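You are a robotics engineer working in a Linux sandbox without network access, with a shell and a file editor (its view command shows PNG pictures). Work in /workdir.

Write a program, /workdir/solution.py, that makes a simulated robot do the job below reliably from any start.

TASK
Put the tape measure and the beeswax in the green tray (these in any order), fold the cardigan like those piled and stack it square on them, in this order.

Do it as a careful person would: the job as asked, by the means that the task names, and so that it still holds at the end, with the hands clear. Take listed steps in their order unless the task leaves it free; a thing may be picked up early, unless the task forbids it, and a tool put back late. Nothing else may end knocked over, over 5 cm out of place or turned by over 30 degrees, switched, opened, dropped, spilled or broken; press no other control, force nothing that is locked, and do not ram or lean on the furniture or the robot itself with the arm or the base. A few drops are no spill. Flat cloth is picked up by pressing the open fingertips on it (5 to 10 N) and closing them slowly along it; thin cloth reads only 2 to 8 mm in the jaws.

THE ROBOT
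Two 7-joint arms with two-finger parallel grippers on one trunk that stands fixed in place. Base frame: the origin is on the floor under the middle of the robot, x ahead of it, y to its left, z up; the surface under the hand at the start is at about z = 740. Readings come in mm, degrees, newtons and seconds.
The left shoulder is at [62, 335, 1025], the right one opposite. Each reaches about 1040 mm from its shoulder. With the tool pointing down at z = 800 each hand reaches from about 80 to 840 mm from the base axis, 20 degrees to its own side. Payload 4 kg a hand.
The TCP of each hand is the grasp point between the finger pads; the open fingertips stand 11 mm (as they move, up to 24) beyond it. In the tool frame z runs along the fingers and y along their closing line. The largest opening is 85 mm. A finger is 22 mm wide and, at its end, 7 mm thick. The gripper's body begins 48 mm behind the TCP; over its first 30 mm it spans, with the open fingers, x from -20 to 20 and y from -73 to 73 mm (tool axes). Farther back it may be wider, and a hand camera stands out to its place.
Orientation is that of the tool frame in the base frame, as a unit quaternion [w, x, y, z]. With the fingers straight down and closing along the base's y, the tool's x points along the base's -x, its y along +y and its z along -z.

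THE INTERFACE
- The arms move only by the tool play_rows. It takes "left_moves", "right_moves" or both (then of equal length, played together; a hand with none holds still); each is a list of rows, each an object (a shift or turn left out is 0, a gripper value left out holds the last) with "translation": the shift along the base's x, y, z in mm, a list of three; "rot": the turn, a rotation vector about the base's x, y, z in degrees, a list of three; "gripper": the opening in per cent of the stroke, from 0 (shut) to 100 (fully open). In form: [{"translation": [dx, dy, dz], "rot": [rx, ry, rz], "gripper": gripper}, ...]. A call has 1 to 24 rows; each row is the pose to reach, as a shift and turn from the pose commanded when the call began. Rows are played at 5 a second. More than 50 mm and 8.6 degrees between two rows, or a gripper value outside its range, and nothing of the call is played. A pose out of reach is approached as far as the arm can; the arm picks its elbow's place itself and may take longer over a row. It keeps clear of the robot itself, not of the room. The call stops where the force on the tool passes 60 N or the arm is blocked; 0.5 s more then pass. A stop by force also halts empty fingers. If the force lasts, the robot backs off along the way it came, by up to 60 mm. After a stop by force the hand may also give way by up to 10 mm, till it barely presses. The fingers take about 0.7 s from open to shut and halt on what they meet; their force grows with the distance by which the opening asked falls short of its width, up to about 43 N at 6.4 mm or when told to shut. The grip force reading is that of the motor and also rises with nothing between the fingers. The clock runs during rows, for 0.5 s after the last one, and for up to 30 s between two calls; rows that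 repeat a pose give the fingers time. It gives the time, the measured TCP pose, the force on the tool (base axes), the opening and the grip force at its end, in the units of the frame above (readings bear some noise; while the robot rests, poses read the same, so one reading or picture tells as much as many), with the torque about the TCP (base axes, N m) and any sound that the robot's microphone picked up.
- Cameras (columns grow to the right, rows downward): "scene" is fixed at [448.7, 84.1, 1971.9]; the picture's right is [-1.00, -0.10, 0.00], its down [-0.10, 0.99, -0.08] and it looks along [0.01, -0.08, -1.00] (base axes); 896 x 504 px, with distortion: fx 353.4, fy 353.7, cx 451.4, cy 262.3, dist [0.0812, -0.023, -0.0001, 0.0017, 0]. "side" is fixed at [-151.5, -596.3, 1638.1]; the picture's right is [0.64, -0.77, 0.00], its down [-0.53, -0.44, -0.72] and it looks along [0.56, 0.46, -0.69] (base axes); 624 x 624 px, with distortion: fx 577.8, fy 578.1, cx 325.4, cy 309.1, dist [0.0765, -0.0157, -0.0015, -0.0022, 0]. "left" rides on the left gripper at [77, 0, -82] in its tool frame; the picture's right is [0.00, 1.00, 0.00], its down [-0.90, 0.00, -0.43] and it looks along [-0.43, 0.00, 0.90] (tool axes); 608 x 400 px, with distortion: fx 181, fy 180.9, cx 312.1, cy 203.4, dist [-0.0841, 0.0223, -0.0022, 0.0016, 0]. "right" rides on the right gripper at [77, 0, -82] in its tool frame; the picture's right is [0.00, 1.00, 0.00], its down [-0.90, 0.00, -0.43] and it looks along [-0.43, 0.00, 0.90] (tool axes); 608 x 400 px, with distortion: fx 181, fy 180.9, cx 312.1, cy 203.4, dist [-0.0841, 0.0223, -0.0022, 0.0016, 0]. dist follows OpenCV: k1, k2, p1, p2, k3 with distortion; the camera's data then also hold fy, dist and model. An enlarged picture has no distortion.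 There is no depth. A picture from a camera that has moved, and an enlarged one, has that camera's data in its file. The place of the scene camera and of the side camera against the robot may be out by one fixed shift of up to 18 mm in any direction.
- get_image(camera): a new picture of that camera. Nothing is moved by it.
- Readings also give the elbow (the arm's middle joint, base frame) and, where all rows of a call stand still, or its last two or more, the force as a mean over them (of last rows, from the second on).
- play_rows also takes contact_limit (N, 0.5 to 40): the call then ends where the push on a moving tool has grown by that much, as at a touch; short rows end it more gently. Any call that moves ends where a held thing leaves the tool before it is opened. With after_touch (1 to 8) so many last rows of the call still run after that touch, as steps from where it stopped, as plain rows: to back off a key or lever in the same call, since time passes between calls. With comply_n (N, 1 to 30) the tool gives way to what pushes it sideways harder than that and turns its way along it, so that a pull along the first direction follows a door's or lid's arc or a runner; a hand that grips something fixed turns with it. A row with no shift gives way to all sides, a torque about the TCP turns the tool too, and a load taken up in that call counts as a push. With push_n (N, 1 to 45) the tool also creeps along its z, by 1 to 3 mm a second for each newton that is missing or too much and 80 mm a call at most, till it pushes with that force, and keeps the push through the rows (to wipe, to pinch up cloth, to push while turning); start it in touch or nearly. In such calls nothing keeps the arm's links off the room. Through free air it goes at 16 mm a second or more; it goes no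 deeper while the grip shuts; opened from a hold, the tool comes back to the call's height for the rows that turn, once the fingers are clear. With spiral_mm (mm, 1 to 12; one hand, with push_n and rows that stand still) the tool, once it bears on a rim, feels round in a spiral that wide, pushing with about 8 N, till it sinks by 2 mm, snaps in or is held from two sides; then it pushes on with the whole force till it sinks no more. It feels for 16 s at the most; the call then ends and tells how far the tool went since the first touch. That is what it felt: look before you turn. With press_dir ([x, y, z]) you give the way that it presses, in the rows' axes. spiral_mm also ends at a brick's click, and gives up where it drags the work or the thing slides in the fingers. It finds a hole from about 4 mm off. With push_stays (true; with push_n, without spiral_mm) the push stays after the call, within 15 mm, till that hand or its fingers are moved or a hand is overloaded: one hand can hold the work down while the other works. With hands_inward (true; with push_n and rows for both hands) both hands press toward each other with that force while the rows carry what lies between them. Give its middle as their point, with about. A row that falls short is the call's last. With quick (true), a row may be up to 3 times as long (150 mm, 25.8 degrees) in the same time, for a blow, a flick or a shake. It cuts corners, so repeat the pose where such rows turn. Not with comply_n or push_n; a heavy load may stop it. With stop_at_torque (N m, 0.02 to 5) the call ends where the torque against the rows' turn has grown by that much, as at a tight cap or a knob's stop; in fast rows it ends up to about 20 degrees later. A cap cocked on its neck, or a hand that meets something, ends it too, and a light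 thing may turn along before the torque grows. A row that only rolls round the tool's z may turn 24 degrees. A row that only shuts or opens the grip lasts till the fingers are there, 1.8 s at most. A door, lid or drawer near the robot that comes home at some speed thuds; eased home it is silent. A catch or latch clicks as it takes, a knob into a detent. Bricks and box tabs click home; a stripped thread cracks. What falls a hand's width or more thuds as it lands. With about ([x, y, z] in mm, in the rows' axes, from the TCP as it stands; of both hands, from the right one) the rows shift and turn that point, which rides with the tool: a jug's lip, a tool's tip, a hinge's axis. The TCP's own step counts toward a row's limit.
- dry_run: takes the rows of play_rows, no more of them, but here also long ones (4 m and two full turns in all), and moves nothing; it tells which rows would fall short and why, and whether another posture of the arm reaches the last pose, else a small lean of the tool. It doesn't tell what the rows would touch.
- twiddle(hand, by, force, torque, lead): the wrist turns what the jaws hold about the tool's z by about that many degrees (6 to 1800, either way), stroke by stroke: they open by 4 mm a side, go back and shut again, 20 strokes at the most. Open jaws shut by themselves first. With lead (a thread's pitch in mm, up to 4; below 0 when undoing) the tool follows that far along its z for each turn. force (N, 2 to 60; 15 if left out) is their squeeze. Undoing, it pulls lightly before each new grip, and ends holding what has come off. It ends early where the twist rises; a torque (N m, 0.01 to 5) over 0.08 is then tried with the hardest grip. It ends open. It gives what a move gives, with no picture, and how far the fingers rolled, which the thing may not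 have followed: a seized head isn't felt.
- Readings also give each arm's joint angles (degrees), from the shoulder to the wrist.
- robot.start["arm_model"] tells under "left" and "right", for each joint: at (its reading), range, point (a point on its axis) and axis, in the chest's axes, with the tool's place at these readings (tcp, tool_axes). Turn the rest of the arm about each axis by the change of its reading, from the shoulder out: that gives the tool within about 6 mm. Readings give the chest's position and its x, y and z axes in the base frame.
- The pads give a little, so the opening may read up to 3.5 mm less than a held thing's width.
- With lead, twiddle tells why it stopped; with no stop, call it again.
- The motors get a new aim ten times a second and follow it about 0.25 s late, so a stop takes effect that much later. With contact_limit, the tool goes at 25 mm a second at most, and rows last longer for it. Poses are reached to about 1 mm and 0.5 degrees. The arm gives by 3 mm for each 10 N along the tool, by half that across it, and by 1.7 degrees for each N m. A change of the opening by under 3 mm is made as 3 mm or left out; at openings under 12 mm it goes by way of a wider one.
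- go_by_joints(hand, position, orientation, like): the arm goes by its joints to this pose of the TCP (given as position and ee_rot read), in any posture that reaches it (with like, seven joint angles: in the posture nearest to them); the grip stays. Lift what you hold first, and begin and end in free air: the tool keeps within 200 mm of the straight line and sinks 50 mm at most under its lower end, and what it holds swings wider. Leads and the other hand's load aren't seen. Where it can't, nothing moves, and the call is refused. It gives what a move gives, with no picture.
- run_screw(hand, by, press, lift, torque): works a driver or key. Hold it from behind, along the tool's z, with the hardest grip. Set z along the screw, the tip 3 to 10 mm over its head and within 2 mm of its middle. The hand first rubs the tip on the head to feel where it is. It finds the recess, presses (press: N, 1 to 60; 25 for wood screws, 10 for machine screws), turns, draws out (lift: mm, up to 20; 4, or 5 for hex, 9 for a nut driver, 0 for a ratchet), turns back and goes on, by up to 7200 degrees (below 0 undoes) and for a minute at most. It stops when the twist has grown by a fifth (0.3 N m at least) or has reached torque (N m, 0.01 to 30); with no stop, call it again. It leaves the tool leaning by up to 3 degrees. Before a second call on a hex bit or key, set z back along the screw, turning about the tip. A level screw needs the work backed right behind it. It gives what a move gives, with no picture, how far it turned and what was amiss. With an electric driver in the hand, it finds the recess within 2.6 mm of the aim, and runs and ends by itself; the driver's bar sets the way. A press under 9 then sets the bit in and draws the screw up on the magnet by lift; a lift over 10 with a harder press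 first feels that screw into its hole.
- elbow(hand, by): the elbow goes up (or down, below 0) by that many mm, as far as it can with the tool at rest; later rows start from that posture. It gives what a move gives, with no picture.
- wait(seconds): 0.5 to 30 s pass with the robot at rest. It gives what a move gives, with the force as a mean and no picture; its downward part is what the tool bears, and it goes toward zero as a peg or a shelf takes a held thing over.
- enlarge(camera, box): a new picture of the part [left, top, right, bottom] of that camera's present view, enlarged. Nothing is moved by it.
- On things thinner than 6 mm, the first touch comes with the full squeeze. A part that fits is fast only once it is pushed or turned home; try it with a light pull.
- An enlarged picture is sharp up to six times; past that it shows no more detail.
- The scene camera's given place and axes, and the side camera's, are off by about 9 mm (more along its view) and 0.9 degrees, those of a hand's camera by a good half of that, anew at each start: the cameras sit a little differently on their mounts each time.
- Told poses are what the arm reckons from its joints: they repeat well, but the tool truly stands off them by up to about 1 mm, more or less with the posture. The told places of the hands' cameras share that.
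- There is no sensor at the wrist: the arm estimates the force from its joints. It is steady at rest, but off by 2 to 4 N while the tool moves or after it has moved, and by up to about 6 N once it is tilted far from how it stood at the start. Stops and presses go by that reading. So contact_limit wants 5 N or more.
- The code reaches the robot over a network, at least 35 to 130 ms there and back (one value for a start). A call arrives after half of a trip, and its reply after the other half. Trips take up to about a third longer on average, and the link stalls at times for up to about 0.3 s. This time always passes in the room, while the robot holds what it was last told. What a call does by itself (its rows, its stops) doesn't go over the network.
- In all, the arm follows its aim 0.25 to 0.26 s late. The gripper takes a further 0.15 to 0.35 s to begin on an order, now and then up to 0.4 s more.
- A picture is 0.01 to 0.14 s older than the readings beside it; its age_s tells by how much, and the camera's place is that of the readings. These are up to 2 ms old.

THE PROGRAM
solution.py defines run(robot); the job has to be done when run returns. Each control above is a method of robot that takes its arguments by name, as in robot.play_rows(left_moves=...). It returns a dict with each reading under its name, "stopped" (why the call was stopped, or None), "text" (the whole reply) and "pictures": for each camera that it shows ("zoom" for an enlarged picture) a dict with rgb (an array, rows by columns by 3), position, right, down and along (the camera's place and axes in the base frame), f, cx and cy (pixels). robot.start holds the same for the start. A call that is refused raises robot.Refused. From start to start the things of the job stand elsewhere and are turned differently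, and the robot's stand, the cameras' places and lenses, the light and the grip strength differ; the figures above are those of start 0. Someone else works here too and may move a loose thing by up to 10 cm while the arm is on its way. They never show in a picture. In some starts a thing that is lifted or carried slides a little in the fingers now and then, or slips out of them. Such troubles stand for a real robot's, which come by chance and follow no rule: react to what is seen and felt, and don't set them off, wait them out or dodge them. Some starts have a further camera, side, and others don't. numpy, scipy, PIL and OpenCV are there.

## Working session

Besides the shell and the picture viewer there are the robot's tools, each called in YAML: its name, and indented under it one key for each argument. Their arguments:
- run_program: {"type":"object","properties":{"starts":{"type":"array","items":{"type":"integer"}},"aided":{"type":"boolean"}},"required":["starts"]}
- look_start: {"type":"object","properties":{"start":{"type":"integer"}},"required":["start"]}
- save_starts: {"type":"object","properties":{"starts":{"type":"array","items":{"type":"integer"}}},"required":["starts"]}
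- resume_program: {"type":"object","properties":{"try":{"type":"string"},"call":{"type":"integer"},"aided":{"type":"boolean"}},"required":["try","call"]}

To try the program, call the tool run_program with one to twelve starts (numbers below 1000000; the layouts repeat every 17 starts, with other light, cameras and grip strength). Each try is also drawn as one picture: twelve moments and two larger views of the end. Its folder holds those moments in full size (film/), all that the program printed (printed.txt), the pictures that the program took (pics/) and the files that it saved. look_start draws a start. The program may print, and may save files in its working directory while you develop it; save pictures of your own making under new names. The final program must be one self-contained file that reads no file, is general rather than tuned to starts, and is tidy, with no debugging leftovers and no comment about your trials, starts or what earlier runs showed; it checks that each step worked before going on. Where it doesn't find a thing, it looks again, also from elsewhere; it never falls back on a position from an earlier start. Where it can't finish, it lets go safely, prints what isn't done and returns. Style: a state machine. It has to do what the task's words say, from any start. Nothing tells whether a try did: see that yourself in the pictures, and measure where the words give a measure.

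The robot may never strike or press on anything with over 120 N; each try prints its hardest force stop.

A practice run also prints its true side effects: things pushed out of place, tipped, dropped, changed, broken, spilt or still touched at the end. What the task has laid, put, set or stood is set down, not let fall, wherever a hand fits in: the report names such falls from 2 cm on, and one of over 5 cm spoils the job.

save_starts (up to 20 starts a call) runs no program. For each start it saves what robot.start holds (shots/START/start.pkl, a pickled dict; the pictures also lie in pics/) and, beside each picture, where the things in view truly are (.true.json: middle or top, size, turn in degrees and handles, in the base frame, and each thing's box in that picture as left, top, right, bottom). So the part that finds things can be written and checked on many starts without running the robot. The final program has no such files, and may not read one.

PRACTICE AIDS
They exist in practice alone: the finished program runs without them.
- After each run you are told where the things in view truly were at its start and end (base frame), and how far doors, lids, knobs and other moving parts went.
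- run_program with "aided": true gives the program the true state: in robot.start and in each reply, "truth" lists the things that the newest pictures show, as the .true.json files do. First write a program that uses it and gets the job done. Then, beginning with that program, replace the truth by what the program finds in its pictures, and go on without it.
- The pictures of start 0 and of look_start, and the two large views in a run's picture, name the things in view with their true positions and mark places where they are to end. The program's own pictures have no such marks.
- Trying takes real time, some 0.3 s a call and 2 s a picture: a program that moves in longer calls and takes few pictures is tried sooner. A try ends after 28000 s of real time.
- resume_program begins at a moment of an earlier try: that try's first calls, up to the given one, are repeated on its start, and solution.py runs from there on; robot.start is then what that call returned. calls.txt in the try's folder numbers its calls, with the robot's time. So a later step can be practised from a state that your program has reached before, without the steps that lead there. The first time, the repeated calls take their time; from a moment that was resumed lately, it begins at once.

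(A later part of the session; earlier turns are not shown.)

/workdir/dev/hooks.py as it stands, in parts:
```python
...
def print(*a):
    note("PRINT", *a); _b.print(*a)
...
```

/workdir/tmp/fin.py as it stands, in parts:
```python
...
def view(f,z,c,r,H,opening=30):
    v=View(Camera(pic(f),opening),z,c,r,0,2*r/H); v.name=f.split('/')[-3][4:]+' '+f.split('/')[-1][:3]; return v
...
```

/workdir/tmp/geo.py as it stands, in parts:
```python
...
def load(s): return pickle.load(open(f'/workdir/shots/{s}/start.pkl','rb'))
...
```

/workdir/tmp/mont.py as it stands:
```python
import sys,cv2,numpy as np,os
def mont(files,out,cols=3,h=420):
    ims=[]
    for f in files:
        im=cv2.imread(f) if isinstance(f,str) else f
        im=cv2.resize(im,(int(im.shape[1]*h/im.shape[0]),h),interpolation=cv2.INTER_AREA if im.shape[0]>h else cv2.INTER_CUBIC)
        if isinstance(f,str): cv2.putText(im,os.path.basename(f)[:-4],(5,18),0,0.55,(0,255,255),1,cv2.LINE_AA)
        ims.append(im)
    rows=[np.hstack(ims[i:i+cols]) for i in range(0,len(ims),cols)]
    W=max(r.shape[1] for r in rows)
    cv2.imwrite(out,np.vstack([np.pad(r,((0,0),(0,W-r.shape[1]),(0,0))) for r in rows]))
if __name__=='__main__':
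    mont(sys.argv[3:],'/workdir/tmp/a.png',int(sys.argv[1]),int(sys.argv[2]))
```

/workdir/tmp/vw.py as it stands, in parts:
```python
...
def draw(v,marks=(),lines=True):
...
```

```bash
cd /workdir && cat src/b_eyes.py && cat build.py && ls && ls tmp | head -80 && cat tmp/fin.py
```

```text
# ---------------------------------------------------------------- seeing

class Camera:
    """A hand camera's picture, with the camera's pose corrected by how it sits on its mount."""

    def __init__(self, picture, opening, mount=(0.0,) * 6):
        self.picture, self.opening = picture, opening
        told = np.array([picture["right"], picture["down"], picture["along"]], float).T
        self.axes = told @ Rot.from_rotvec(np.radians(mount[3:])).as_matrix()
        self.place = np.array(picture["position"], float) + told @ np.array(mount[:3])

    def slopes(self, points):
        """The rays to points, as their right and down parts for each unit along the view."""
        rays = (np.asarray(points, float) - self.place) @ self.axes
        depth = np.maximum(rays[..., 2], 1e-3)
        return rays[..., 0] / depth, rays[..., 1] / depth

    def pixels(self, x, y):
        picture = self.picture
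        k1, k2, p1, p2, k3 = picture.get("dist", (0,) * 5)
        r2 = x * x + y * y
        scale = 1 + r2 * (k1 + r2 * (k2 + r2 * k3))
        column = x * scale + 2 * p1 * x * y + p2 * (r2 + 2 * x * x)
        row = y * scale + 2 * p2 * x * y + p1 * (r2 + 2 * y * y)
        return (picture["cx"] + picture["f"] * column,
                picture["cy"] + picture.get("fy", picture["f"]) * row)

    def on_fingers(self, x, y):
        """Which rays meet the camera's own gripper."""
        toward = np.maximum(0.43 + 0.9 * y, 1e-3)
        short = 108 - 0.13 * self.opening - 64 * (0.9 - 0.43 * y) / toward
        aside = np.abs(64 * x / toward)
        return (short > 0) & (aside < self.opening / 2 + 14 + 0.9 * short)


class View:
    """A picture redrawn as a plan of the level z, with its colours told from the table's."""

    def __init__(self, camera, z, centre, radius, edge=0.0, cell=1.5):
        self.camera, self.z, self.edge, self.cell = camera, z, edge, cell
        steps = np.arange(-radius, radius + cell, cell)
        self.grid = np.stack(np.meshgrid(centre[0] + steps, centre[1] + steps, indexing="ij"), -1)
        x, y = camera.slopes(np.dstack([self.grid, np.full(self.grid.shape[:2], z)]))
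        x, y = np.clip(x, -4, 4), np.clip(y, -4, 4)
        columns, rows = (part.astype(np.float32) for part in camera.pixels(x, y))
        photo = np.ascontiguousarray(camera.picture["rgb"], np.float32)
        self.seen = ((columns > 1) & (columns < photo.shape[1] - 2) & (rows > 1)
                     & (rows < photo.shape[0] - 2) & ~camera.on_fingers(x, y))
        self.rgb = cv2.remap(cv2.GaussianBlur(photo, (0, 0), 0.7), columns, rows, cv2.INTER_LINEAR)
        red, green, blue = np.log(self.rgb + 4).transpose(2, 0, 1)
        red, yellow = red - green, green - blue
        wood = (self.seen & (np.abs(red - 0.13) < 0.19) & (np.abs(yellow - 0.27) < 0.15)
                & (green > 4.4))
        if wood.sum() < 100:
            raise Trouble("the table is not in view")
        self.red, self.yellow, self.light = (part - np.median(part[wood])
                                             for part in (red, yellow, green))

    def colour(self, name):
        red, yellow, light = self.red, self.yellow, self.light
        glare, dark = self.rgb[..., 0] > 243, np.maximum(-light, 0)
        if name == "grey":
            mask = (yellow + 0.2 * red < -0.145) & (red > -0.36) & ~glare
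            mask &= self.grid[..., 0] > self.edge
        elif name in ("orange", "yellow"):
            waxen = (yellow > 0.31) & (red < 0.3 * yellow)
            mask = (red + yellow > 0.2 + 0.6 * dark) & (yellow > 0.1) & (waxen == (name == "yellow"))
        elif name == "green":
            mask = (red < -0.36) & (yellow > -0.12)
        else:
            mask = (np.abs(red + 0.02) < 0.17) & (np.abs(yellow) < 0.13) & (light > -0.8)
            mask |= glare & (np.abs(red) < 0.24) & (yellow < 0.2)
        return mask & self.seen

    def disc(self, diameter):
        size = int(diameter / self.cell) | 1
        return cv2.getStructuringElement(cv2.MORPH_ELLIPSE, (size, size))

    def blobs(self, name, least_width=4.5):
        """The patches of a colour, as masks, the largest first."""
        mask = cv2.morphologyEx(self.colour(name).astype(np.uint8), cv2.MORPH_OPEN,
                                self.disc(least_width))
        _, labels, stats, _ = cv2.connectedComponentsWithStats(mask, connectivity=4)
        order = 1 + np.argsort(-stats[1:, cv2.CC_STAT_AREA])
        return [labels == label for label in order[:12]]

    def area(self, mask):
        return mask.sum() * self.cell ** 2

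    def whole(self, mask):
        """Whether a patch lies wholly in view."""
        rim = ndimage.binary_dilation(mask, iterations=2)
        return rim[1:-1, 1:-1].sum() == rim.sum() and bool(self.seen[rim].all())

    def sample(self, values, points):
        index = (np.asarray(points, float)[..., :2] - self.grid[0, 0]) / self.cell
        return ndimage.map_coordinates(values.astype(np.float32), np.moveaxis(index, -1, 0), order=1)

    def cloth(self, near, least_width=4.5):
        """The points of the piece of grey cloth that covers most of the area round a place."""
        close = np.linalg.norm(self.grid - near[:2], axis=-1) < 70
        piece = max(self.blobs("grey"), key=lambda mask: (mask & close).sum(), default=None)
        if piece is None or self.area(piece & close) < 1500:
            raise Trouble("there is no cloth where it should be")
        piece = cv2.morphologyEx(ndimage.binary_fill_holes(piece).astype(np.uint8), cv2.MORPH_OPEN,
                                 self.disc(least_width), borderValue=0)
        labels, count = ndimage.label(piece)
        if count == 0:
            raise Trouble("the cloth is too narrow")
        best = 1 + np.argmax(ndimage.sum(close, labels, range(1, count + 1)))
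        return self.grid[labels == best]

    def table_edge(self, place):
        """The x at which the table ends toward the robot, in line with a place."""
        band = np.abs(self.grid[0, :, 1] - place[1]) < 100
        bare = ndimage.binary_opening(self.colour("wood")[:, band].mean(1) > 0.7, np.ones(5))
        if not bare.any() or self.grid[bare.argmax(), 0, 0] > place[0]:
            raise Trouble("the table's edge is not in view")
        return self.grid[bare.argmax(), 0, 0]

    def buttons(self):
        """The middles of the small bright spots that lie on grey cloth."""
        spot, ground = (cv2.GaussianBlur(self.light, (0, 0), size / self.cell) for size in (3, 11))
        rise = spot - ground
        peaks = (rise > 0.13) & (rise == cv2.dilate(rise, self.disc(30))) & self.seen
        grey, ring = self.colour("grey"), np.array([level(a)[:2] for a in range(0, 360, 20)])
        found = []
        for i, j in np.argwhere(peaks):
            place, reach = self.grid[i, j], int(12 / self.cell)
            around = self.sample(self.light, place + 14 * ring)
            if (spot[i, j] - around.max() < 0.13 or min(i, j) < reach
                    or self.sample(grey, place + 20 * ring).mean() < 0.85):
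                continue
            window = np.s_[i - reach:i + reach + 1, j - reach:j + reach + 1]
            weight = np.maximum(self.light[window] - (spot[i, j] + np.median(around)) / 2, 0)
            found.append(np.tensordot(weight, self.grid[window], 2) / weight.sum())
        return np.array(found).reshape(-1, 2)

    def row(self, least, most):
        """The longest row of buttons in view, if it has a fitting number of them."""
        row = button_row(self.buttons())
        return row if least <= len(row) <= most else None

    def tray(self):
        """The tray's frame, with u along its short side, if it is wholly in view."""
        for mask in self.blobs("green", 3)[:1]:
            frame, length, width = rectangle(self.grid[mask])
            if self.whole(mask) and 90 < min(length, width) and max(length, width) < 200:
                return Frame(frame.origin, wrap(frame.heading + (90 if length > width else 0), 180))
        return None

    def thing(self, thing):
        """The place of a thing that is told by its colour and size, if it is wholly in view."""
        for mask in self.blobs(thing.colour, 10):
            if thing.least_area < self.area(mask) < thing.most_area and self.whole(mask):
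                return at(self.grid[mask].mean(0), 0)
        return None


def button_row(buttons):
    """The longest row of buttons: evenly spaced and in a line."""
    best = buttons[:0]
    for first in buttons:
        for second in buttons:
            if not 50 < np.linalg.norm(second - first) < 90:
                continue
            row = [first, second]
            while True:
                misses = np.linalg.norm(buttons - (2 * row[-1] - row[-2]), axis=1)
                if misses.min() > 14:
                    break
                row.append(buttons[misses.argmin()])
            if len(row) > len(best):
                best = np.array(row)
    return best


def meeting_point(rays):
    """The point nearest to all rays, each given by two of its points."""
    across = [np.eye(3) - np.outer(unit(end - start), unit(end - start)) for start, end in rays]
    return np.linalg.solve(sum(across), sum(a @ start for a, (start, _) in zip(across, rays)))


def rectangle(points, heading=0.0):
    """The smallest rectangle round points: its frame, nearest to heading, its length and width."""
    turn = cv2.minAreaRect(points.astype(np.float32))[2]
    frame = Frame((0, 0), heading + wrap(turn - heading, 90))
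    u, v = frame.local(points)
    middle = frame.point((u.min() + u.max()) / 2, (v.min() + v.max()) / 2)
    return Frame(middle, frame.heading), np.ptp(u), np.ptp(v)


class Eyes:
    """Takes pictures with the hand cameras and knows how these sit on their mounts."""

    def __init__(self, arms):
        self.arms = arms
        self.mounts = {hand: np.zeros(6) for hand in HANDS}
        self.edge = 0.0  # the x of the table's near edge, once it is known

    def shoot(self, hand, place, z, radius=300):
        picture = self.arms.robot.get_image(camera=hand)["pictures"][hand]
        camera = Camera(picture, self.arms.width(hand), self.mounts[hand])
        return View(camera, z, place, radius, self.edge)

    def look(self, hand, place, z, yaw=90, height=260, radius=300):
        """Looks down on a place with one hand, while the other keeps out of its way."""
        yaw, other = SIDE[hand] * yaw, OTHER[hand]
        ways = {hand: [Way(at(place, TABLE + height) + 57 * level(yaw), upright(yaw))]}
        clear = SIDE[other] * max(SIDE[other] * place[1] + 400, 150)
        if SIDE[other] * (clear - self.arms.tip(other)[1]) > 50:
            ways[other] = [Way(np.array([450, clear, TABLE + 220]), upright(SIDE[other] * 100))]
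        self.arms.move(ways)
        return self.shoot(hand, place, z, radius)

    def calibrate(self, views, marks):
        """Finds the mounts for which all (hand, view) pairs agree on the buttons near marks."""
        sights = []
        for hand, view in views:
            buttons = view.buttons()
            gaps = np.linalg.norm(buttons[:, None] - marks[None], axis=-1)
            rows, columns = np.nonzero(gaps < 28)
            if len(rows):
                spots = np.column_stack([buttons[rows], np.full(len(rows), view.z)])
                sights.append((hand, view.camera.picture, columns, view.camera.slopes(spots)))
        counts = Counter(hand for hand, _, columns, _ in sights if len(columns) >= 2)
        if min(counts[hand] for hand in HANDS) < 3:
            raise Trouble("too few pictures show the buttons")

        def misfit(values):
            mounts, places = dict(zip(HANDS, values[:12].reshape(2, 6))), values[12:].reshape(-1, 3)
            parts = [values[:12] / np.tile([4, 4, 5, 0.45, 0.45, 0.45], 2),
                     (places[:, 2] - TABLE - 5) / 2, (places[:, :2] - marks).ravel() / 50]
            for hand, picture, columns, seen in sights:
                slopes = Camera(picture, 0, mounts[hand]).slopes(places[columns])
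                parts.append(np.subtract(slopes, seen).ravel() / 0.002)
            return np.concatenate(parts)

        start = np.concatenate([np.zeros(12), *(at(mark, TABLE + 5) for mark in marks)])
        fit = least_squares(misfit, start, loss="soft_l1", f_scale=2, max_nfev=40)
        self.mounts = dict(zip(HANDS, fit.x[:12].reshape(2, 6)))


"""build.py [final] [stop=a,b] [from=TRY:STATE[:N],...] [extra=file,...]"""
import sys,glob,ast,re
opt=dict(a.split('=',1) if '=' in a else (a,1) for a in sys.argv[1:])
src=''.join(open(f).read().rstrip('\n')+'\n\n\n' for f in sorted(glob.glob('/workdir/src/*.py'))).rstrip('\n')+'\n'
if 'final' not in opt:
    res=[]
    for spec in opt['from'].split(',') if 'from' in opt else []:
        t,s,*n=spec.split(':'); n=int(n[0]) if n else 0
        L=[l for l in open(f'/workdir/runs/{t}/states.txt') if l.split("'")[1]==s][n].strip()
        T=[l for l in open(f'/workdir/runs/{t}/log.txt') if l.startswith(f'STATE {s} ')][n].split()[5]
        res.append(f'({T}, {t!r}, {L})'); print(t,'resume at call',L.split(',')[0][1:],'t',T)
    states=[m for m in re.findall(r'return (?:self\.\w+ if [^\n]* else )?self\.(\w+)\n',src)+re.findall(r'return self\.(\w+) if',src)+["survey","turn_over"]]
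    src+=f"\nSTATES={sorted(set(states))!r}\nSTOP_AT={opt.get('stop','').split(',')!r}\nRESUMES=[{', '.join(res)}]\n"
    src+=open('/workdir/dev/hooks.py').read()
    if 'var' in opt: src+=f"\nVARIANT = {opt['var']}\n"
    if 'extra' in opt: src+=''.join(open(f'/workdir/dev/{f}.py').read() for f in opt['extra'].split(','))
compile(src,'solution.py','exec'); open('/workdir/solution.py','w').write(src)
a.png
build.py
dev
pics
runs
shots
solution.py
src
start0
tmp
a.png
b.png
b1.png
b2.png
b3.png
c.png
chk.py
col.py
col2.py
cuffs.py
e1.py
end.py
end2.py
end3.py
far.py
fin.py
geo.py
half.py
held.py
hem.py
lay.py
lay2.py
lays.py
laystat.py
len.py
m0.png
m1.png
m2.png
mid.py
mont.py
pin.py
pre.py
pw.py
raw.py
shf.py
sidef.py
skew.py
sn.py
src_020
src_023
src_029
src_031
src_032
src_034
src_043
src_044
src_047
strip.py
strips.py
sub.py
t1.py
t2.py
tb.py
tops.py
vw.py
wid.py
"""fin.py RUN : for tries of the final build, the packet on the table, the bare pile and the end, from the saved pictures"""
exec(open('/workdir/tmp/vw.py').read().split("if __name__")[0])
import json,os
def pic(f):
    p=json.load(open(f[:-4]+'.json')); p['rgb']=cv2.imread(f)[:,:,::-1]; return p
def aim(p,z=744):
    """the place that look() was asked for: nearly under the camera"""
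    return np.array(p['position'][:2])
def view(f,z,c,r,H,opening=30):
    v=View(Camera(pic(f),opening),z,c,r,0,2*r/H); v.name=f.split('/')[-3][4:]+' '+f.split('/')[-1][:3]; return v
if __name__=='__main__':
  ims=[];H=300
  for d in sorted(x for a in sys.argv[1:] for x in glob.glob(f'/workdir/runs/{a}*')):
    fs=sorted(glob.glob(d+'/pics/*_left.png')); P=[json.load(open(f[:-4]+'.json')) for f in fs]
    zs=np.array([p['position'][2] for p in P]); pos=np.array([p['position'][:2] for p in P])
    last=len(fs)-1; c=pos[last]
    pile=max(i for i in range(last) if np.linalg.norm(pos[i]-c)<70 and 1020<zs[i]<1070)
    tab=max(i for i in range(last) if i>pile and 1020<zs[i]<1060)
    vp=view(fs[pile],781,c+[0,20],200,200); 
    row=button_row(vp.buttons()); row=row.mean(0) if len(row) else c
    f,l,w=rectangle(vp.cloth(row,40)); o=f.origin
    vt=view(fs[tab],750,pos[tab]+[0,20],130,H); ve=view(fs[last],803,o,130,H)
    im=draw(ve,lines=False); k=H/260
    box=np.array([f.point(a*l/2,b*w/2)[:2] for a,b in((1,1),(1,-1),(-1,-1),(-1,1))])
    cv2.polylines(im,[np.round((o[:2]+130-box)[:,::-1]*k).astype(np.int32)],True,(0,255,0),1)
    vm=view(fs[last],803,o,200,266); u,v=f.local(vm.cloth(o,12)); b=np.array(f.local(vm.buttons())).T.round().astype(int).tolist()
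    near=[int(extent(u,v,s,6)[0]) for s in(60,0,-60)]; far=[int(min(extent(u,v,s,6)[1],130)) for s in(60,0,-60)]
    sides=[tuple(int(x) for x in extent(v,u,s,6)) for s in(-55,0,55)]
    print(d[-8:],'pile %.0fx%.0f'%(l,w),'near',near,'far',far,'sides',sides,'buttons',b,open(d+'/printed.txt').read()[:60].replace('\n','|'))
    last_film=sorted(glob.glob(d+'/film/*.png'))[-1]; S=cv2.imread(last_film); sc=json.load(open(d+'/pics/000_scene.json'))
    q=at(o,805)-sc['position']; z=q@sc['along']; s=S.shape[1]/(2*sc['cx']); s=S.shape[1]/cv2.imread(d+'/pics/000_scene.png').shape[1]
    x,y,r=(sc['cx']+sc['f']*(q@sc['right'])/z)*s,(sc['cy']+sc['f']*(q@sc['down'])/z)*s,sc['f']*170/z*s
    M=np.array([[H/2/r,0,H/2-x*H/2/r],[0,H/2/r,H/2-y*H/2/r]]); crop=cv2.warpAffine(S,M,(H,H),flags=cv2.INTER_CUBIC)
    crop=np.clip(255*(crop/np.percentile(crop,95)*0.85)**0.85,0,255).astype(np.uint8)
    ims+=[draw(vt,lines=False),im,crop]
  mont(ims,'/workdir/tmp/a.png',6,H)
```

```bash
cd /workdir && ls -d */ && ls tries* runs* 2>/dev/null | tail -30
```

```text
dev/
pics/
runs/
shots/
src/
start0/
tmp/
044_start37
044_start39
044_start40
044_start43
044_start44
044_start45
044_start46
044_start50
045_start1
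045_start10
045_start2
045_start6
045_start9
046_start0
046_start10
046_start11
046_start2
046_start6
047_start102
047_start103
047_start104
047_start105
047_start106
047_start107
047_start108
047_start109
047_start110
047_start111
047_start112
047_start118
```

```bash
cd /workdir && ls runs/047_start105 runs/047_start105/pics && tail -40 runs/047_start105/calls.txt | cut -c1-260 && cat dev/hooks.py && ls dev && cat tmp/vw.py
```

```text
runs/047_start105:
calls.txt
film
film.png
pics
printed.txt
solution.py

runs/047_start105/pics:
000_left.json
000_left.png
000_right.json
000_right.png
000_scene.json
000_scene.png
000_side.json
000_side.png
006_right.json
006_right.png
008_right.json
008_right.png
011_right.json
011_right.png
013_right.json
013_right.png
016_right.json
016_right.png
018_left.json
018_left.png
021_left.json
021_left.png
023_left.json
023_left.png
026_left.json
026_left.png
027_left.json
027_left.png
029_left.json
029_left.png
031_right.json
031_right.png
034_right.json
034_right.png
036_right.json
036_right.png
044_right.json
044_right.png
051_right.json
051_right.png
053_right.json
053_right.png
055_right.json
055_right.png
057_right.json
057_right.png
060_right.json
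060_right.png
062_right.json
062_right.png
069_right.json
069_right.png
077_right.json
077_right.png
079_right.json
079_right.png
081_right.json
081_right.png
083_right.json
083_right.png
086_left.json
086_left.png
103_right.json
103_right.png
105_left.json
105_left.png
107_left.json
107_left.png
116_left.json
116_left.png
121_left.json
121_left.png
127_left.json
127_left.png
136_left.json
136_left.png
138_right.json
138_right.png
146_right.json
146_right.png
151_right.json
151_right.png
155_right.json
155_right.png
163_right.json
163_right.png
166_right.json
166_right.png
172_left.json
172_left.png
173_right.json
173_right.png
178_left.json
178_left.png
180_left.json
180_left.png
182_left.json
182_left.png
185_left.json
185_left.png
189_left.json
189_left.png
190_right.json
190_right.png
198_left.json
198_left.png
200_right.json
200_right.png
203_right.json
203_right.png
205_right.json
205_right.png
207_right.json
207_right.png
135 211.1 s get_image
136 212.2 s play_rows
137 212.3 s get_image
138 215.1 s play_rows
139 217.7 s play_rows
140 219.2 s play_rows
141 223.9 s play_rows
142 223.9 s get_image
143 224.0 s get_image
144 227.2 s play_rows
145 228.3 s play_rows
146 229.8 s play_rows
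147 232.0 s play_rows
148 232.1 s get_image
149 233.3 s play_rows
150 233.4 s get_image
151 234.6 s play_rows
152 234.7 s get_image
153 238.0 s play_rows
154 238.0 s get_image
155 241.6 s play_rows
156 244.1 s play_rows
157 245.7 s play_rows
158 245.7 s get_image
159 245.8 s get_image
160 247.8 s play_rows
161 250.9 s play_rows
162 253.8 s play_rows
163 255.6 s play_rows
164 257.2 s play_rows
165 260.5 s play_rows
166 260.6 s get_image
167 263.3 s play_rows
168 263.4 s get_image
169 264.9 s play_rows
170 265.0 s get_image
171 265.9 s play_rows
172 266.0 s get_image
173 266.8 s play_rows
174 266.9 s get_image


# ================================================================ development hooks
import time as _time, pickle as _pickle, functools as _ft, builtins as _b, traceback as _tb, base64 as _b64
np.set_printoptions(precision=1, suppress=True, linewidth=200)
_log = open("log.txt", "w"); _t0 = _time.time(); _J = {"n": 0, "calls": 0, "views": []}
def note(*a):
    _log.write(" ".join(("%.1f" % x if isinstance(x, float) else str(x)) for x in a) + "\n"); _log.flush()
def print(*a):
    note("PRINT", *a); _b.print(*a)
def _draw(v):
    im = np.clip(v.rgb[:, :, ::-1] * (190 / np.percentile(v.rgb[v.seen], 85)), 0, 255).astype(np.uint8).copy(); im[~v.seen] //= 2
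    return im
_shoot = Eyes.shoot
def _shoot2(self, hand, place, z, radius=300):
    v = _shoot(self, hand, place, z, radius)
    if _J.get("state") == "stack" and z == TABLE + 10:
        for t in self.arms.robot.get_image(camera=hand).get("truth", []):
            if t["name"] == "grey cardigan": note("  PRE", t["corners"], t["neck"], t["top_z"])
    _J["n"] += 1; name = "v%02d_%s" % (_J["n"], _J.get("state", ""))
    note("  view", name, hand, np.array(place, float), z)
    _pickle.dump(dict(pic={k: x for k, x in v.camera.picture.items()}, opening=v.camera.opening, mount=self.mounts[hand], z=z, place=np.array(place, float), radius=radius, edge=self.edge), open(name + ".pkl", "wb"))
    return v
Eyes.shoot = _shoot2
_play = Arms._play
def _play2(self, rows, **o):
    try:
        return _play(self, rows, **o)
    finally:
        L = self.reading
        note("    play t=%.1f n=%d" % (L["t"], len(next(iter(rows.values())))), *o.items(), L["stopped"] or "", *["| %s %s miss %.0f F%s w%.1f gf%.0f" % (h[0], self.tip(h).round(), np.linalg.norm(self.tip(h) - rows[h][-1].tip), np.round(L[h + "_wrist_force"]), L[h + "_gripper_width"], L[h + "_grip_force"]) for h in rows])
        if not L["stopped"] and "push_n" not in o and any(np.linalg.norm(self.tip(h) - rows[h][-1].tip) > 12 for h in rows):
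            note("      TEXT", [l for l in L["text"].split("\n") if "joint" in l or "elbow" in l or not l.startswith(("left_", "right_", "chest", "t:"))])
Arms._play = _play2
class _Count:
    def __init__(s, r): s._r = r
    def __getattr__(s, k):
        f = getattr(s._r, k)
        if k in ("start", "Refused"): return f
        def g(**kw):
            _J["calls"] += 1; return f(**kw)
        return g
def _flat(x):
    if isinstance(x, Frame): return ("F", x.origin.tolist(), float(x.heading))
    if isinstance(x, np.ndarray): return ("A", x.tolist())
    if isinstance(x, np.floating): return float(x)
    if isinstance(x, tuple): return ("T", [_flat(y) for y in x])
    if isinstance(x, dict): return ("D", {k: _flat(y) for k, y in x.items()})
    return x
def _unflat(x):
    if isinstance(x, tuple) and x[0] == "F": return Frame(x[1], x[2])
    if isinstance(x, tuple) and x[0] == "A": return np.array(x[1])
    if isinstance(x, tuple) and x[0] == "T": return tuple(_unflat(y) for y in x[1])
    if isinstance(x, tuple) and x[0] == "D": return {k: _unflat(y) for k, y in x[1].items()}
    return x
def _wrap(name):
    f = getattr(Job, name)
    @_ft.wraps(f)
    def g(self):
        _J["state"] = name
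        mem = {k: _flat(v) for k, v in self.__dict__.items() if k not in ("robot", "arms", "eyes", "loose", "tries")}
        mem["_mounts"] = {h: m.tolist() for h, m in self.eyes.mounts.items()}; mem["_edge"] = float(self.eyes.edge)
        open("states.txt", "a").write(repr((_J["calls"], name, mem)) + "\n")
        note("STATE", name, "call", _J["calls"], "t", self.arms.reading["t"], "real %.0f" % (_time.time() - _t0))
        if name in STOP_AT: return None
        r = f(self)
        if name == "survey": note("  mounts", self.eyes.mounts, "edge", self.eyes.edge, "middle", self.middle, "pile", self.pile)
        if name == "put_away": note("  tray", self.tray.origin, self.tray.heading)
        return r
    setattr(Job, name, g)
for _n in STATES:
    if callable(getattr(Job, _n, None)): _wrap(_n)
def _zoom(robot, cam, P, half):
    c = robot.start["pictures"].get(cam) or robot.get_image(camera=cam)["pictures"][cam]
    d = np.array(P, float) - c["position"]; z = d @ c["along"]
    u, v = c["cx"] + c["f"] * (d @ c["right"]) / z, c["cy"] + c["f"] * (d @ c["down"]) / z
    k = c["f"] * half / z; H, W = c["rgb"].shape[:2]
    return robot.enlarge(camera=cam, box=[int(max(0, u - k)), int(max(0, v - k)), int(min(W, u + k)), int(min(H, v + k))])
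def _finish(job, robot):
    if not job.folded: return
    P = at(job.frame.origin, 805)
    _J["state"] = "far"; job.eyes.look("left", job.frame.point(80, 0), 808, height=200, radius=200)
    job.arms.move({"left": [Way(at(P, 900) + [-230, 20, 0], leaning(X, 50) * upright(180))]})
    r = robot.get_image(camera="left")
    for t in r.get("truth", []):
        if "cardigan" in t["name"]: note("TRUTH", t)
    _pickle.dump(r["pictures"]["left"], open("end_left.pkl", "wb"))
    job.arms.stand_by()
    r = _zoom(robot, "side", P, 150); cv2.imwrite("end_side.png", r["pictures"]["zoom"]["rgb"][:, :, ::-1])

def run(robot):
    job = Job(_Count(robot)); _J["job"] = job
    state = "survey"
    if RESUMES and robot.start["t"] > 1:
        _, _J["try"], (_J["calls"], state, mem) = min(RESUMES, key=lambda r: abs(r[0] - robot.start["t"]))
        note("RESUMED", _J["try"], robot.start["t"])
        job.eyes.mounts = {h: np.array(m) for h, m in mem.pop("_mounts").items()}; job.eyes.edge = mem.pop("_edge")
        if state != "put_away": job.loose = []
        for k, v in mem.items(): setattr(job, k, _unflat(v))
    try:
        job.work(getattr(job, state))
    except Exception:
        note(_tb.format_exc()); raise
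    try: _finish(job, robot)
    except Exception: note(_tb.format_exc())
    note("END call", _J["calls"], "t", job.arms.reading["t"], "real %.0f" % (_time.time() - _t0))
box.py
cuff.py
e1.py
e10.py
e2.py
e3.py
e4.py
e5.py
e6.py
e7.py
e8.py
e9.py
flip.py
hooks.py
lib.py
near.py
pat.py
probe.py
pz.py
rel.py
snap.py
span.py
tab.py
var.py
"""vw.py out cols h TRY:n,n,n ... : draws saved views"""
import sys,glob,pickle; sys.path.insert(0,'/workdir/tmp')
from mont import mont
for f in sorted(glob.glob('/workdir/src/*.py')): exec(open(f).read())
np.set_printoptions(precision=1,suppress=True,linewidth=200)
def getview(t,n,z=None,radius=None,cell=1.5,place=None):
    f=glob.glob(f'/workdir/runs/{t}/v{int(n):02d}_*.pkl')[0]; d=pickle.load(open(f,'rb'))
    v=View(Camera(d['pic'],d['opening'],d['mount']),z or d['z'],d['place'] if place is None else place,radius or d['radius'],d['edge'],cell); v.name=f.split('/')[-2]+' '+f.split('/')[-1][:-4]
    return v
def draw(v,marks=(),lines=True):
    im=np.clip(v.rgb[:,:,::-1]*(200/np.percentile(v.rgb[v.seen],85)),0,255).astype(np.uint8).copy(); im[~v.seen]//=2
    if lines:
      for n,c in (('grey',(255,0,0)),('orange',(0,0,255)),('yellow',(255,0,255)),('green',(255,255,0))):
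        for b in v.blobs(n): cv2.drawContours(im,cv2.findContours(b.astype(np.uint8),cv2.RETR_LIST,cv2.CHAIN_APPROX_NONE)[0],-1,c,1)
      for p in list(v.buttons())+list(marks):
        i,j=(np.array(p)[:2]-v.grid[0,0])/v.cell; cv2.circle(im,(int(j+.5),int(i+.5)),6,(0,0,255),1)
    im=np.ascontiguousarray(im[::-1,::-1]); x1,y1=v.grid[-1,-1]; x0,y0=v.grid[0,0]
    for x in range(int(np.ceil(x0/50))*50,int(x1),50):
        r=int((x1-x)/v.cell)
        if x%100==0: cv2.putText(im,str(x),(2,r+4),0,0.35,(0,255,255),1,cv2.LINE_AA)
        for y in range(int(np.ceil(y0/50))*50,int(y1),50): cv2.circle(im,(int((y1-y)/v.cell),r),1,(0,0,255),-1)
    for y in range(int(np.ceil(y0/100))*100,int(y1),100): cv2.putText(im,str(y),(int((y1-y)/v.cell)-12,im.shape[0]-4),0,0.35,(0,255,255),1,cv2.LINE_AA)
    cv2.putText(im,v.name,(30,12),0,0.4,(0,0,255),1,cv2.LINE_AA)
    return im
if __name__=='__main__':
    o=dict(a.split('=') for a in sys.argv[1:] if '=' in a); ims=[]
    for a in sys.argv[1:]:
        if '=' in a: continue
        t,ns=a.split(':')
        if not ns[0].isdigit() and ns[0]!='-': ns=[f.split('/')[-1][1:3] for f in sorted(glob.glob(f'/workdir/runs/{t}/v*_{ns}*.pkl'))]
        else: ns=ns.split(',')
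        for n in ns:
            if int(n)<0: n=sorted(glob.glob(f'/workdir/runs/{t}/v*.pkl'))[int(n)].split('/')[-1][1:3]
            r=float(o['r']) if 'r' in o else None; h=int(o.get('h',400))
            v=getview(t+'/.',n,float(o['z']) if 'z' in o else None,r) if 0 else None
            d=pickle.load(open(glob.glob(f'/workdir/runs/{t}/v{int(n):02d}_*.pkl')[0],'rb')); rr=r or d['radius']
            v=View(Camera(d['pic'],d['opening'],d['mount']),float(o.get('z',d['z'])),d['place'],rr,d['edge'],2*rr/h); v.name=f'{t} {n}'
            ims.append(draw(v,lines=o.get('lines','1')=='1'))
    mont(ims,'/workdir/tmp/a.png',int(o.get('c',4)),int(o.get('h',400)))
```

```bash
cd /workdir && cat > tmp/seq.py <<'E'
"""seq.py TRY... : final-build tries, strip, hem views, packet on table, lifted, end"""
exec(open('/workdir/tmp/fin.py').read().split("if __name__=='__main__':\n  ims")[0])
ims=[];H=330
for t in sys.argv[1:]:
    d=f'/workdir/runs/{t}'
    fs=sorted(glob.glob(d+'/pics/*_left.png')+glob.glob(d+'/pics/*_right.png')); P=[json.load(open(f[:-4]+'.json')) for f in fs]
    last=max(i for i,f in enumerate(fs) if f.endswith('left.png'))
    for i in range(last-9,last+1): print(fs[i][-14:],np.round(P[i]['position']))
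    c=np.array(P[last-3]['position'][:2])+[0,20]
    ims.append(draw(view(fs[last-9],744,np.array(P[last-9]['position'][:2])+[0,-20],220,H),lines=False))
    ims.append(draw(view(fs[last-3],750,c,130,H),lines=False))
    for i in (last-2,last-1):
        im=cv2.imread(fs[i]); im=np.clip(im*(200/np.percentile(im,85)),0,255).astype(np.uint8); ims.append(im)
    ims.append(draw(view(fs[last],803,np.array(P[last]['position'][:2])+[0,20],130,H),lines=False))
mont(ims,'/workdir/tmp/a.png',5,H)
E
python3 tmp/seq.py 047_start105 047_start108 047_start104 047_start103; cat tmp/mont.py
```

```text
/166_right.png [ 584.  -90. 1102.]
s/172_left.png [ 501.  -66. 1021.]
/173_right.png [ 501. -162. 1014.]
s/178_left.png [ 721.  219. 1085.]
s/180_left.png [ 626.  215. 1053.]
s/182_left.png [ 736.  218. 1053.]
s/185_left.png [ 531. -132. 1044.]
s/189_left.png [548. -70. 930.]
/190_right.png [ 531. -124.  930.]
s/198_left.png [ 729.  215. 1083.]
/169_right.png [ 587.  -82. 1103.]
s/175_left.png [ 500.  -51. 1013.]
/176_right.png [ 506. -154. 1015.]
s/181_left.png [ 754.  218. 1083.]
s/183_left.png [ 676.  219. 1052.]
s/186_left.png [ 770.  221. 1053.]
s/188_left.png [ 530. -122. 1043.]
s/192_left.png [532. -70. 929.]
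/193_right.png [ 532. -126.  928.]
s/202_left.png [ 762.  219. 1081.]
/167_right.png [ 587.   65. 1103.]
s/172_left.png [ 504.   94. 1015.]
/173_right.png [ 503.   -5. 1011.]
s/179_left.png [ 752.  362. 1077.]
s/181_left.png [ 676.  367. 1054.]
s/183_left.png [ 766.  363. 1048.]
s/186_left.png [ 532.   25. 1044.]
s/190_left.png [525.  72. 929.]
/191_right.png [530.  17. 929.]
s/199_left.png [ 760.  362. 1078.]
/183_right.png [ 584.    3. 1104.]
s/188_left.png [ 505.   38. 1016.]
/189_right.png [ 504.  -72. 1012.]
s/195_left.png [ 677.  315. 1084.]
s/197_left.png [ 576.  316. 1054.]
s/199_left.png [ 692.  317. 1055.]
s/201_left.png [ 529.  -38. 1042.]
s/206_left.png [520.   6. 930.]
/207_right.png [524. -46. 926.]
s/215_left.png [ 689.  313. 1083.]
import sys,cv2,numpy as np,os
def mont(files,out,cols=3,h=420):
    ims=[]
    for f in files:
        im=cv2.imread(f) if isinstance(f,str) else f
        im=cv2.resize(im,(int(im.shape[1]*h/im.shape[0]),h),interpolation=cv2.INTER_AREA if im.shape[0]>h else cv2.INTER_CUBIC)
        if isinstance(f,str): cv2.putText(im,os.path.basename(f)[:-4],(5,18),0,0.55,(0,255,255),1,cv2.LINE_AA)
        ims.append(im)
    rows=[np.hstack(ims[i:i+cols]) for i in range(0,len(ims),cols)]
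    W=max(r.shape[1] for r in rows)
    cv2.imwrite(out,np.vstack([np.pad(r,((0,0),(0,W-r.shape[1]),(0,0))) for r in rows]))
if __name__=='__main__':
    mont(sys.argv[3:],'/workdir/tmp/a.png',int(sys.argv[1]),int(sys.argv[2]))
```

View /workdir/tmp/a.png

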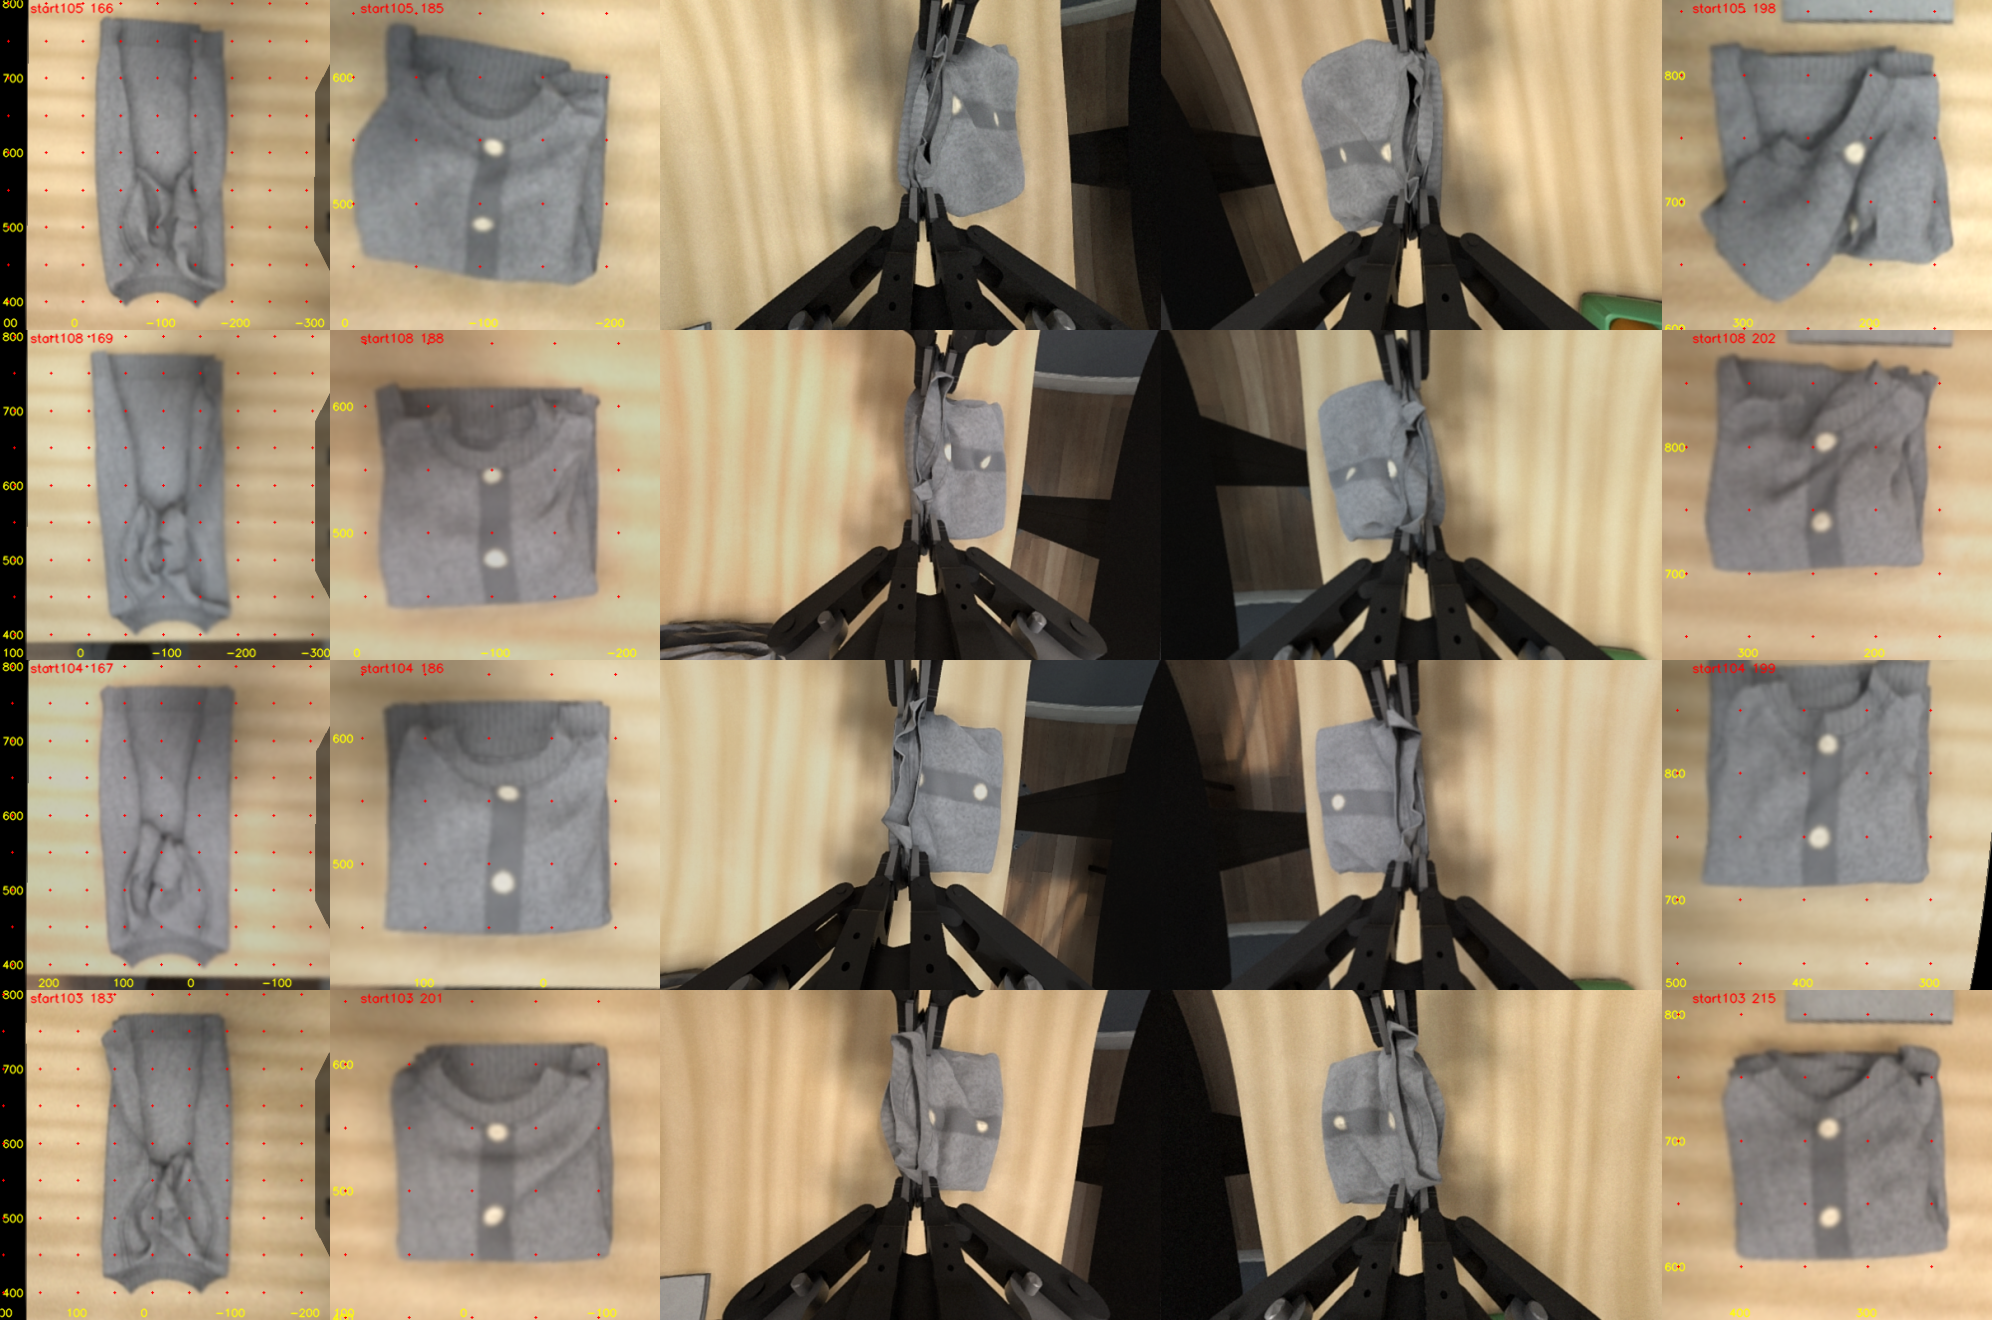

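```bash
cd /workdir && cat dev/rel.py dev/snap.py dev/probe.py | head -120; grep -h "'stack'" runs/044_start37/states.txt | head -1; for s in 105 108 104; do tail -32 runs/047_start$s/calls.txt | head -12 | tr '\n' ';'; echo; done
```

```text
def _near(job, tag):
    _J["k"] = _J.get("k", 0) + 1
    for hand in HANDS:
        p = job.robot.enlarge(camera=hand, box=[232, 215, 392, 325])["pictures"]["zoom"]["rgb"]
        cv2.imwrite("s%s%02d_%s.png" % (hand[0], _J["k"], tag), p[:, :, ::-1])
def _lay(self, hold, grip, goal):
    H, DU, PITCH = VARIANT
    hold.go(grip, [(-90, hold.station[2] - TABLE + up, 0, 0) for up in (73, 148)])
    ahead, aside = self.frame.local(grip.origin)
    near, rise = -self.packet[0] / 2, self.pile[2] - TABLE
    hang, path = rise + ahead - near, Frame(goal.point(0, aside), goal.heading)
    hold.go(path, [(near + 5, hang + 30, 0, 0)] * 2, 35); _near(self, "hang")
    hold.go(path, [(near + 13, hang, 0, 0), (near + 66, hang - 55, 0, 0),
                   (ahead - 17, rise + max(32, H + 12), 0, PITCH / 2), (ahead + DU, rise + H, 0, PITCH)], 20)
    self.frame, self.on_pile = goal, True
    _near(self, "laid")
    arms = self.arms
    arms.unpinch({hand: hold.outward(hand, goal.heading) for hand in HANDS}, hold.opening); _near(self, "open")
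    arms.move({hand: [arms.shifted(hand, 40 * Z + SIDE[hand] * 8 * goal.v)] for hand in HANDS}); _near(self, "up")
    arms.move({hand: [arms.shifted(hand, 50 * Z - 30 * goal.u + SIDE[hand] * 27 * goal.v)] for hand in HANDS})
    STOP_AT.append("check_stack")
Job.lay_packet = _lay

_go = Hold.go
def _go2(self, frame, stations, step=30):
    try: _go(self, frame, stations, step)
    finally:
        r = self.arms.robot; cam = "side" if "side" in r.start["pictures"] else "scene"
        c = r.start["pictures"].get(cam)
        if c is not None:
            d = self.station[:3] - [0, 0, 0.3 * (self.station[2] - TABLE)] - c["position"]; z = d @ c["along"]
            u, v = c["cx"] + c["f"] * (d @ c["right"]) / z, c["cy"] + c["f"] * (d @ c["down"]) / z
            k = c["f"] * 260 / z; H, W = c["rgb"].shape[:2]
            r.enlarge(camera=cam, box=[int(max(0, u - k)), int(max(0, v - k)), int(min(W, u + k)), int(min(H, v + k))])
Hold.go = _go2

_fold_over = fold_over
def fold_over(arms, hand, place, target, yaws, height, opening, leave, further=lambda: 0):
    f = _J["job"].frame
    if f: note("  FOLD", hand, np.array(f.local(place)), np.array(f.local(target)), "frame", f.origin)
    def more():
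        st = _J["state"]; _J["state"] = "held"
        m = further(); _J["state"] = st
        if m: note("  FURTHER", float(m))
        return m
    _fold_over(arms, hand, place, target, yaws, height, opening, leave, more)
_outline = Job.outline
def _outline2(self, hand, aside):
    u, v = _outline(self, hand, aside)
    note("  EDGES L", *[int(v[abs(u - t) < 5].max(initial=0)) for t in range(30, 340, 50)], "R", *[int(-v[abs(u - t) < 5].min(initial=0)) for t in range(30, 340, 50)], "len %.0f %.0f" % (u.min(), u.max()))
    return u, v
Job.outline = _outline2
_release = Hold.release
def _release2(self):
    st = _J["state"]
    if st == "stack" and self.station[2] > 785:
        _J["state"] = "laid"
        for h in HANDS: _J["job"].eyes.shoot(h, self.station[:3], 808, 150)
        _J["state"] = st
    _release(self)
Hold.release = _release2
_finish0 = _finish
def _finish(job, robot):
    if job.on_pile:
        _J["state"] = "top"; job.eyes.look("left", job.goal.origin, 803, height=300, radius=150)
        r = _zoom2(robot, "left", at(job.goal.origin, 803), 125)
        _pickle.dump(dict(pic=r, opening=0, mount=job.eyes.mounts["left"], z=803, place=job.goal.origin, radius=125, edge=0), open("v99_sharp.pkl", "wb"))
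    _finish0(job, robot)
def _zoom2(robot, cam, P, half):
    c = robot.get_image(camera=cam)["pictures"][cam]
    d = np.array(P, float) - c["position"]; z = d @ c["along"]
    u, v = c["cx"] + c["f"] * (d @ c["right"]) / z, c["cy"] + c["f"] * (d @ c["down"]) / z
    k = 1.1 * c["f"] * half / z; H, W = c["rgb"].shape[:2]
    return robot.enlarge(camera=cam, box=[int(max(0, u - k)), int(max(0, v - k)), int(min(W, u + k)), int(min(H, v + k))])["pictures"]["zoom"]
(144, 'stack', {'folded': True, 'on_pile': False, 'stacked': False, 'middle': ('A', [556.1420966041429, -85.77072987933991, 0.0]), 'pile': ('A', [725.1566035757309, 239.22429417394778, 790.0]), 'tray': ('F', [734.0383224906145, -450.3839369687223, 0.0], -15.945396423339844), 'free_end': 1, 'frame': ('F', [528.3822475904701, -106.74120005953455, 0.0], 0.7352097727330661), 'packet': None, 'goal': None, 'sides': [], '_mounts': {'left': [-4.888936445469823, 6.411498108289955, -0.7224675037181629, -0.5226347877471459, 0.1344849923043015, -0.10339891577966331], 'right': [3.9325870759004125, 0.571723047284901, -1.1878647242955256, -0.4154097659776314, 0.08475862107223217, -0.31243991932513737]}, '_edge': 340.1420966041429})
143 224.0 s get_image;144 227.2 s play_rows;145 228.3 s play_rows;146 229.8 s play_rows;147 232.0 s play_rows;148 232.1 s get_image;149 233.3 s play_rows;150 233.4 s get_image;151 234.6 s play_rows;152 234.7 s get_image;153 238.0 s play_rows;154 238.0 s get_image;
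145 230.3 s get_image;146 233.3 s play_rows;147 235.5 s play_rows;148 237.5 s play_rows;149 239.7 s play_rows;150 239.8 s get_image;151 242.0 s play_rows;152 242.1 s get_image;153 243.5 s play_rows;154 243.7 s get_image;155 246.4 s play_rows;156 246.6 s get_image;
146 225.8 s play_rows;147 227.8 s play_rows;148 230.7 s play_rows;149 230.8 s get_image;150 232.7 s play_rows;151 232.8 s get_image;152 234.3 s play_rows;153 234.3 s get_image;154 236.9 s play_rows;155 237.0 s get_image;156 240.7 s play_rows;157 244.6 s play_rows;
```

```bash
cd /workdir && for d in runs/043_* runs/044_*; do echo -n "$d: "; awk '/STATE stack/{f=1} /STATE check_stack/{f=0} f&&/play/' $d/log.txt | grep -A9 push_n | grep -o ' w[0-9.]*' | head -10 | tr '\n' ' '; echo; done
```

```text
runs/043_start10:  w9.4  w8.0  w8.4  w7.3  w8.4  w7.3  w8.4  w6.6  w8.4  w7.3 
runs/043_start18:  w7.1  w8.4  w6.4  w7.6  w6.4  w7.6  w6.4  w7.6  w6.4  w7.1 
runs/043_start19:  w9.6  w8.8  w9.2  w8.0  w9.2  w8.0  w9.2  w8.0  w8.8  w8.0 
runs/043_start2:  w7.9  w7.3  w7.9  w6.8  w7.9  w6.8  w7.9  w6.4  w7.7  w6.4 
runs/043_start20:  w8.4  w7.2  w7.6  w6.4  w7.6  w6.4  w7.6  w6.4  w7.6  w6.4 
runs/043_start22:  w7.9  w7.9  w7.2  w7.6  w7.2  w7.6  w7.2  w7.6  w7.2  w7.2 
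runs/043_start23:  w9.6  w8.7  w8.4  w8.1  w8.4  w8.1  w8.4  w8.1  w8.4  w7.5 
runs/043_start24:  w8.6  w9.0  w8.2  w7.4  w7.4  w7.4  w7.4  w7.4  w8.2  w7.4 
runs/043_start26:  w8.2  w7.3  w7.9  w6.9  w7.9  w6.9  w7.9  w6.9  w7.9  w6.3 
runs/043_start28:  w6.8  w8.7  w6.5  w8.0  w6.5  w8.0  w6.5  w8.0  w6.5  w8.0 
runs/043_start33:  w8.5  w8.7  w8.1  w8.1  w8.1  w8.1  w8.1  w8.1  w8.1  w8.1 
runs/043_start8:  w10.4  w9.2  w10.0  w8.0  w10.0  w8.0  w10.0  w7.7  w9.5  w7.7 
runs/044_start19:  w7.6  w8.4  w6.4  w8.0  w6.4  w8.0  w6.4  w7.6  w6.4  w7.6 
runs/044_start28:  w8.0  w9.9  w7.6  w9.1  w7.6  w9.1  w7.6  w9.1  w7.6  w8.7 
runs/044_start34:  w8.0  w9.5  w7.6  w8.4  w7.6  w8.4  w7.6  w8.4  w7.6  w8.4 
runs/044_start35:  w11.2  w8.3  w9.9  w7.7  w9.9  w7.7  w9.9  w7.7  w9.9  w7.7 
runs/044_start37:  w7.8  w8.1  w7.0  w7.8  w7.0  w7.8  w7.0  w7.8  w7.0  w7.8 
runs/044_start39:  w8.8  w9.6  w8.0  w8.8  w8.0  w8.8  w8.0  w8.8  w8.0  w8.8 
runs/044_start40:  w8.3  w7.9  w7.9  w7.6  w7.9  w7.6  w7.9  w7.6  w7.9  w7.6 
runs/044_start43:  w7.7  w6.7  w6.4  w6.4  w6.4  w6.4  w6.4  w6.4  w6.4  w6.4 
runs/044_start44:  w7.6  w7.6  w7.2  w6.8  w7.2  w6.8  w7.2  w6.8  w7.2  w6.8 
runs/044_start45:  w8.1  w8.1  w7.3  w7.6  w7.3  w7.6  w7.3  w7.6  w7.3  w7.6 
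runs/044_start46:  w7.2  w6.8  w7.2  w6.0  w7.2  w6.0  w7.2  w6.0  w7.2  w6.0 
runs/044_start50:  w8.8  w8.8  w7.5  w8.1  w7.5  w8.1  w7.5  w8.1  w7.5  w8.1 
```

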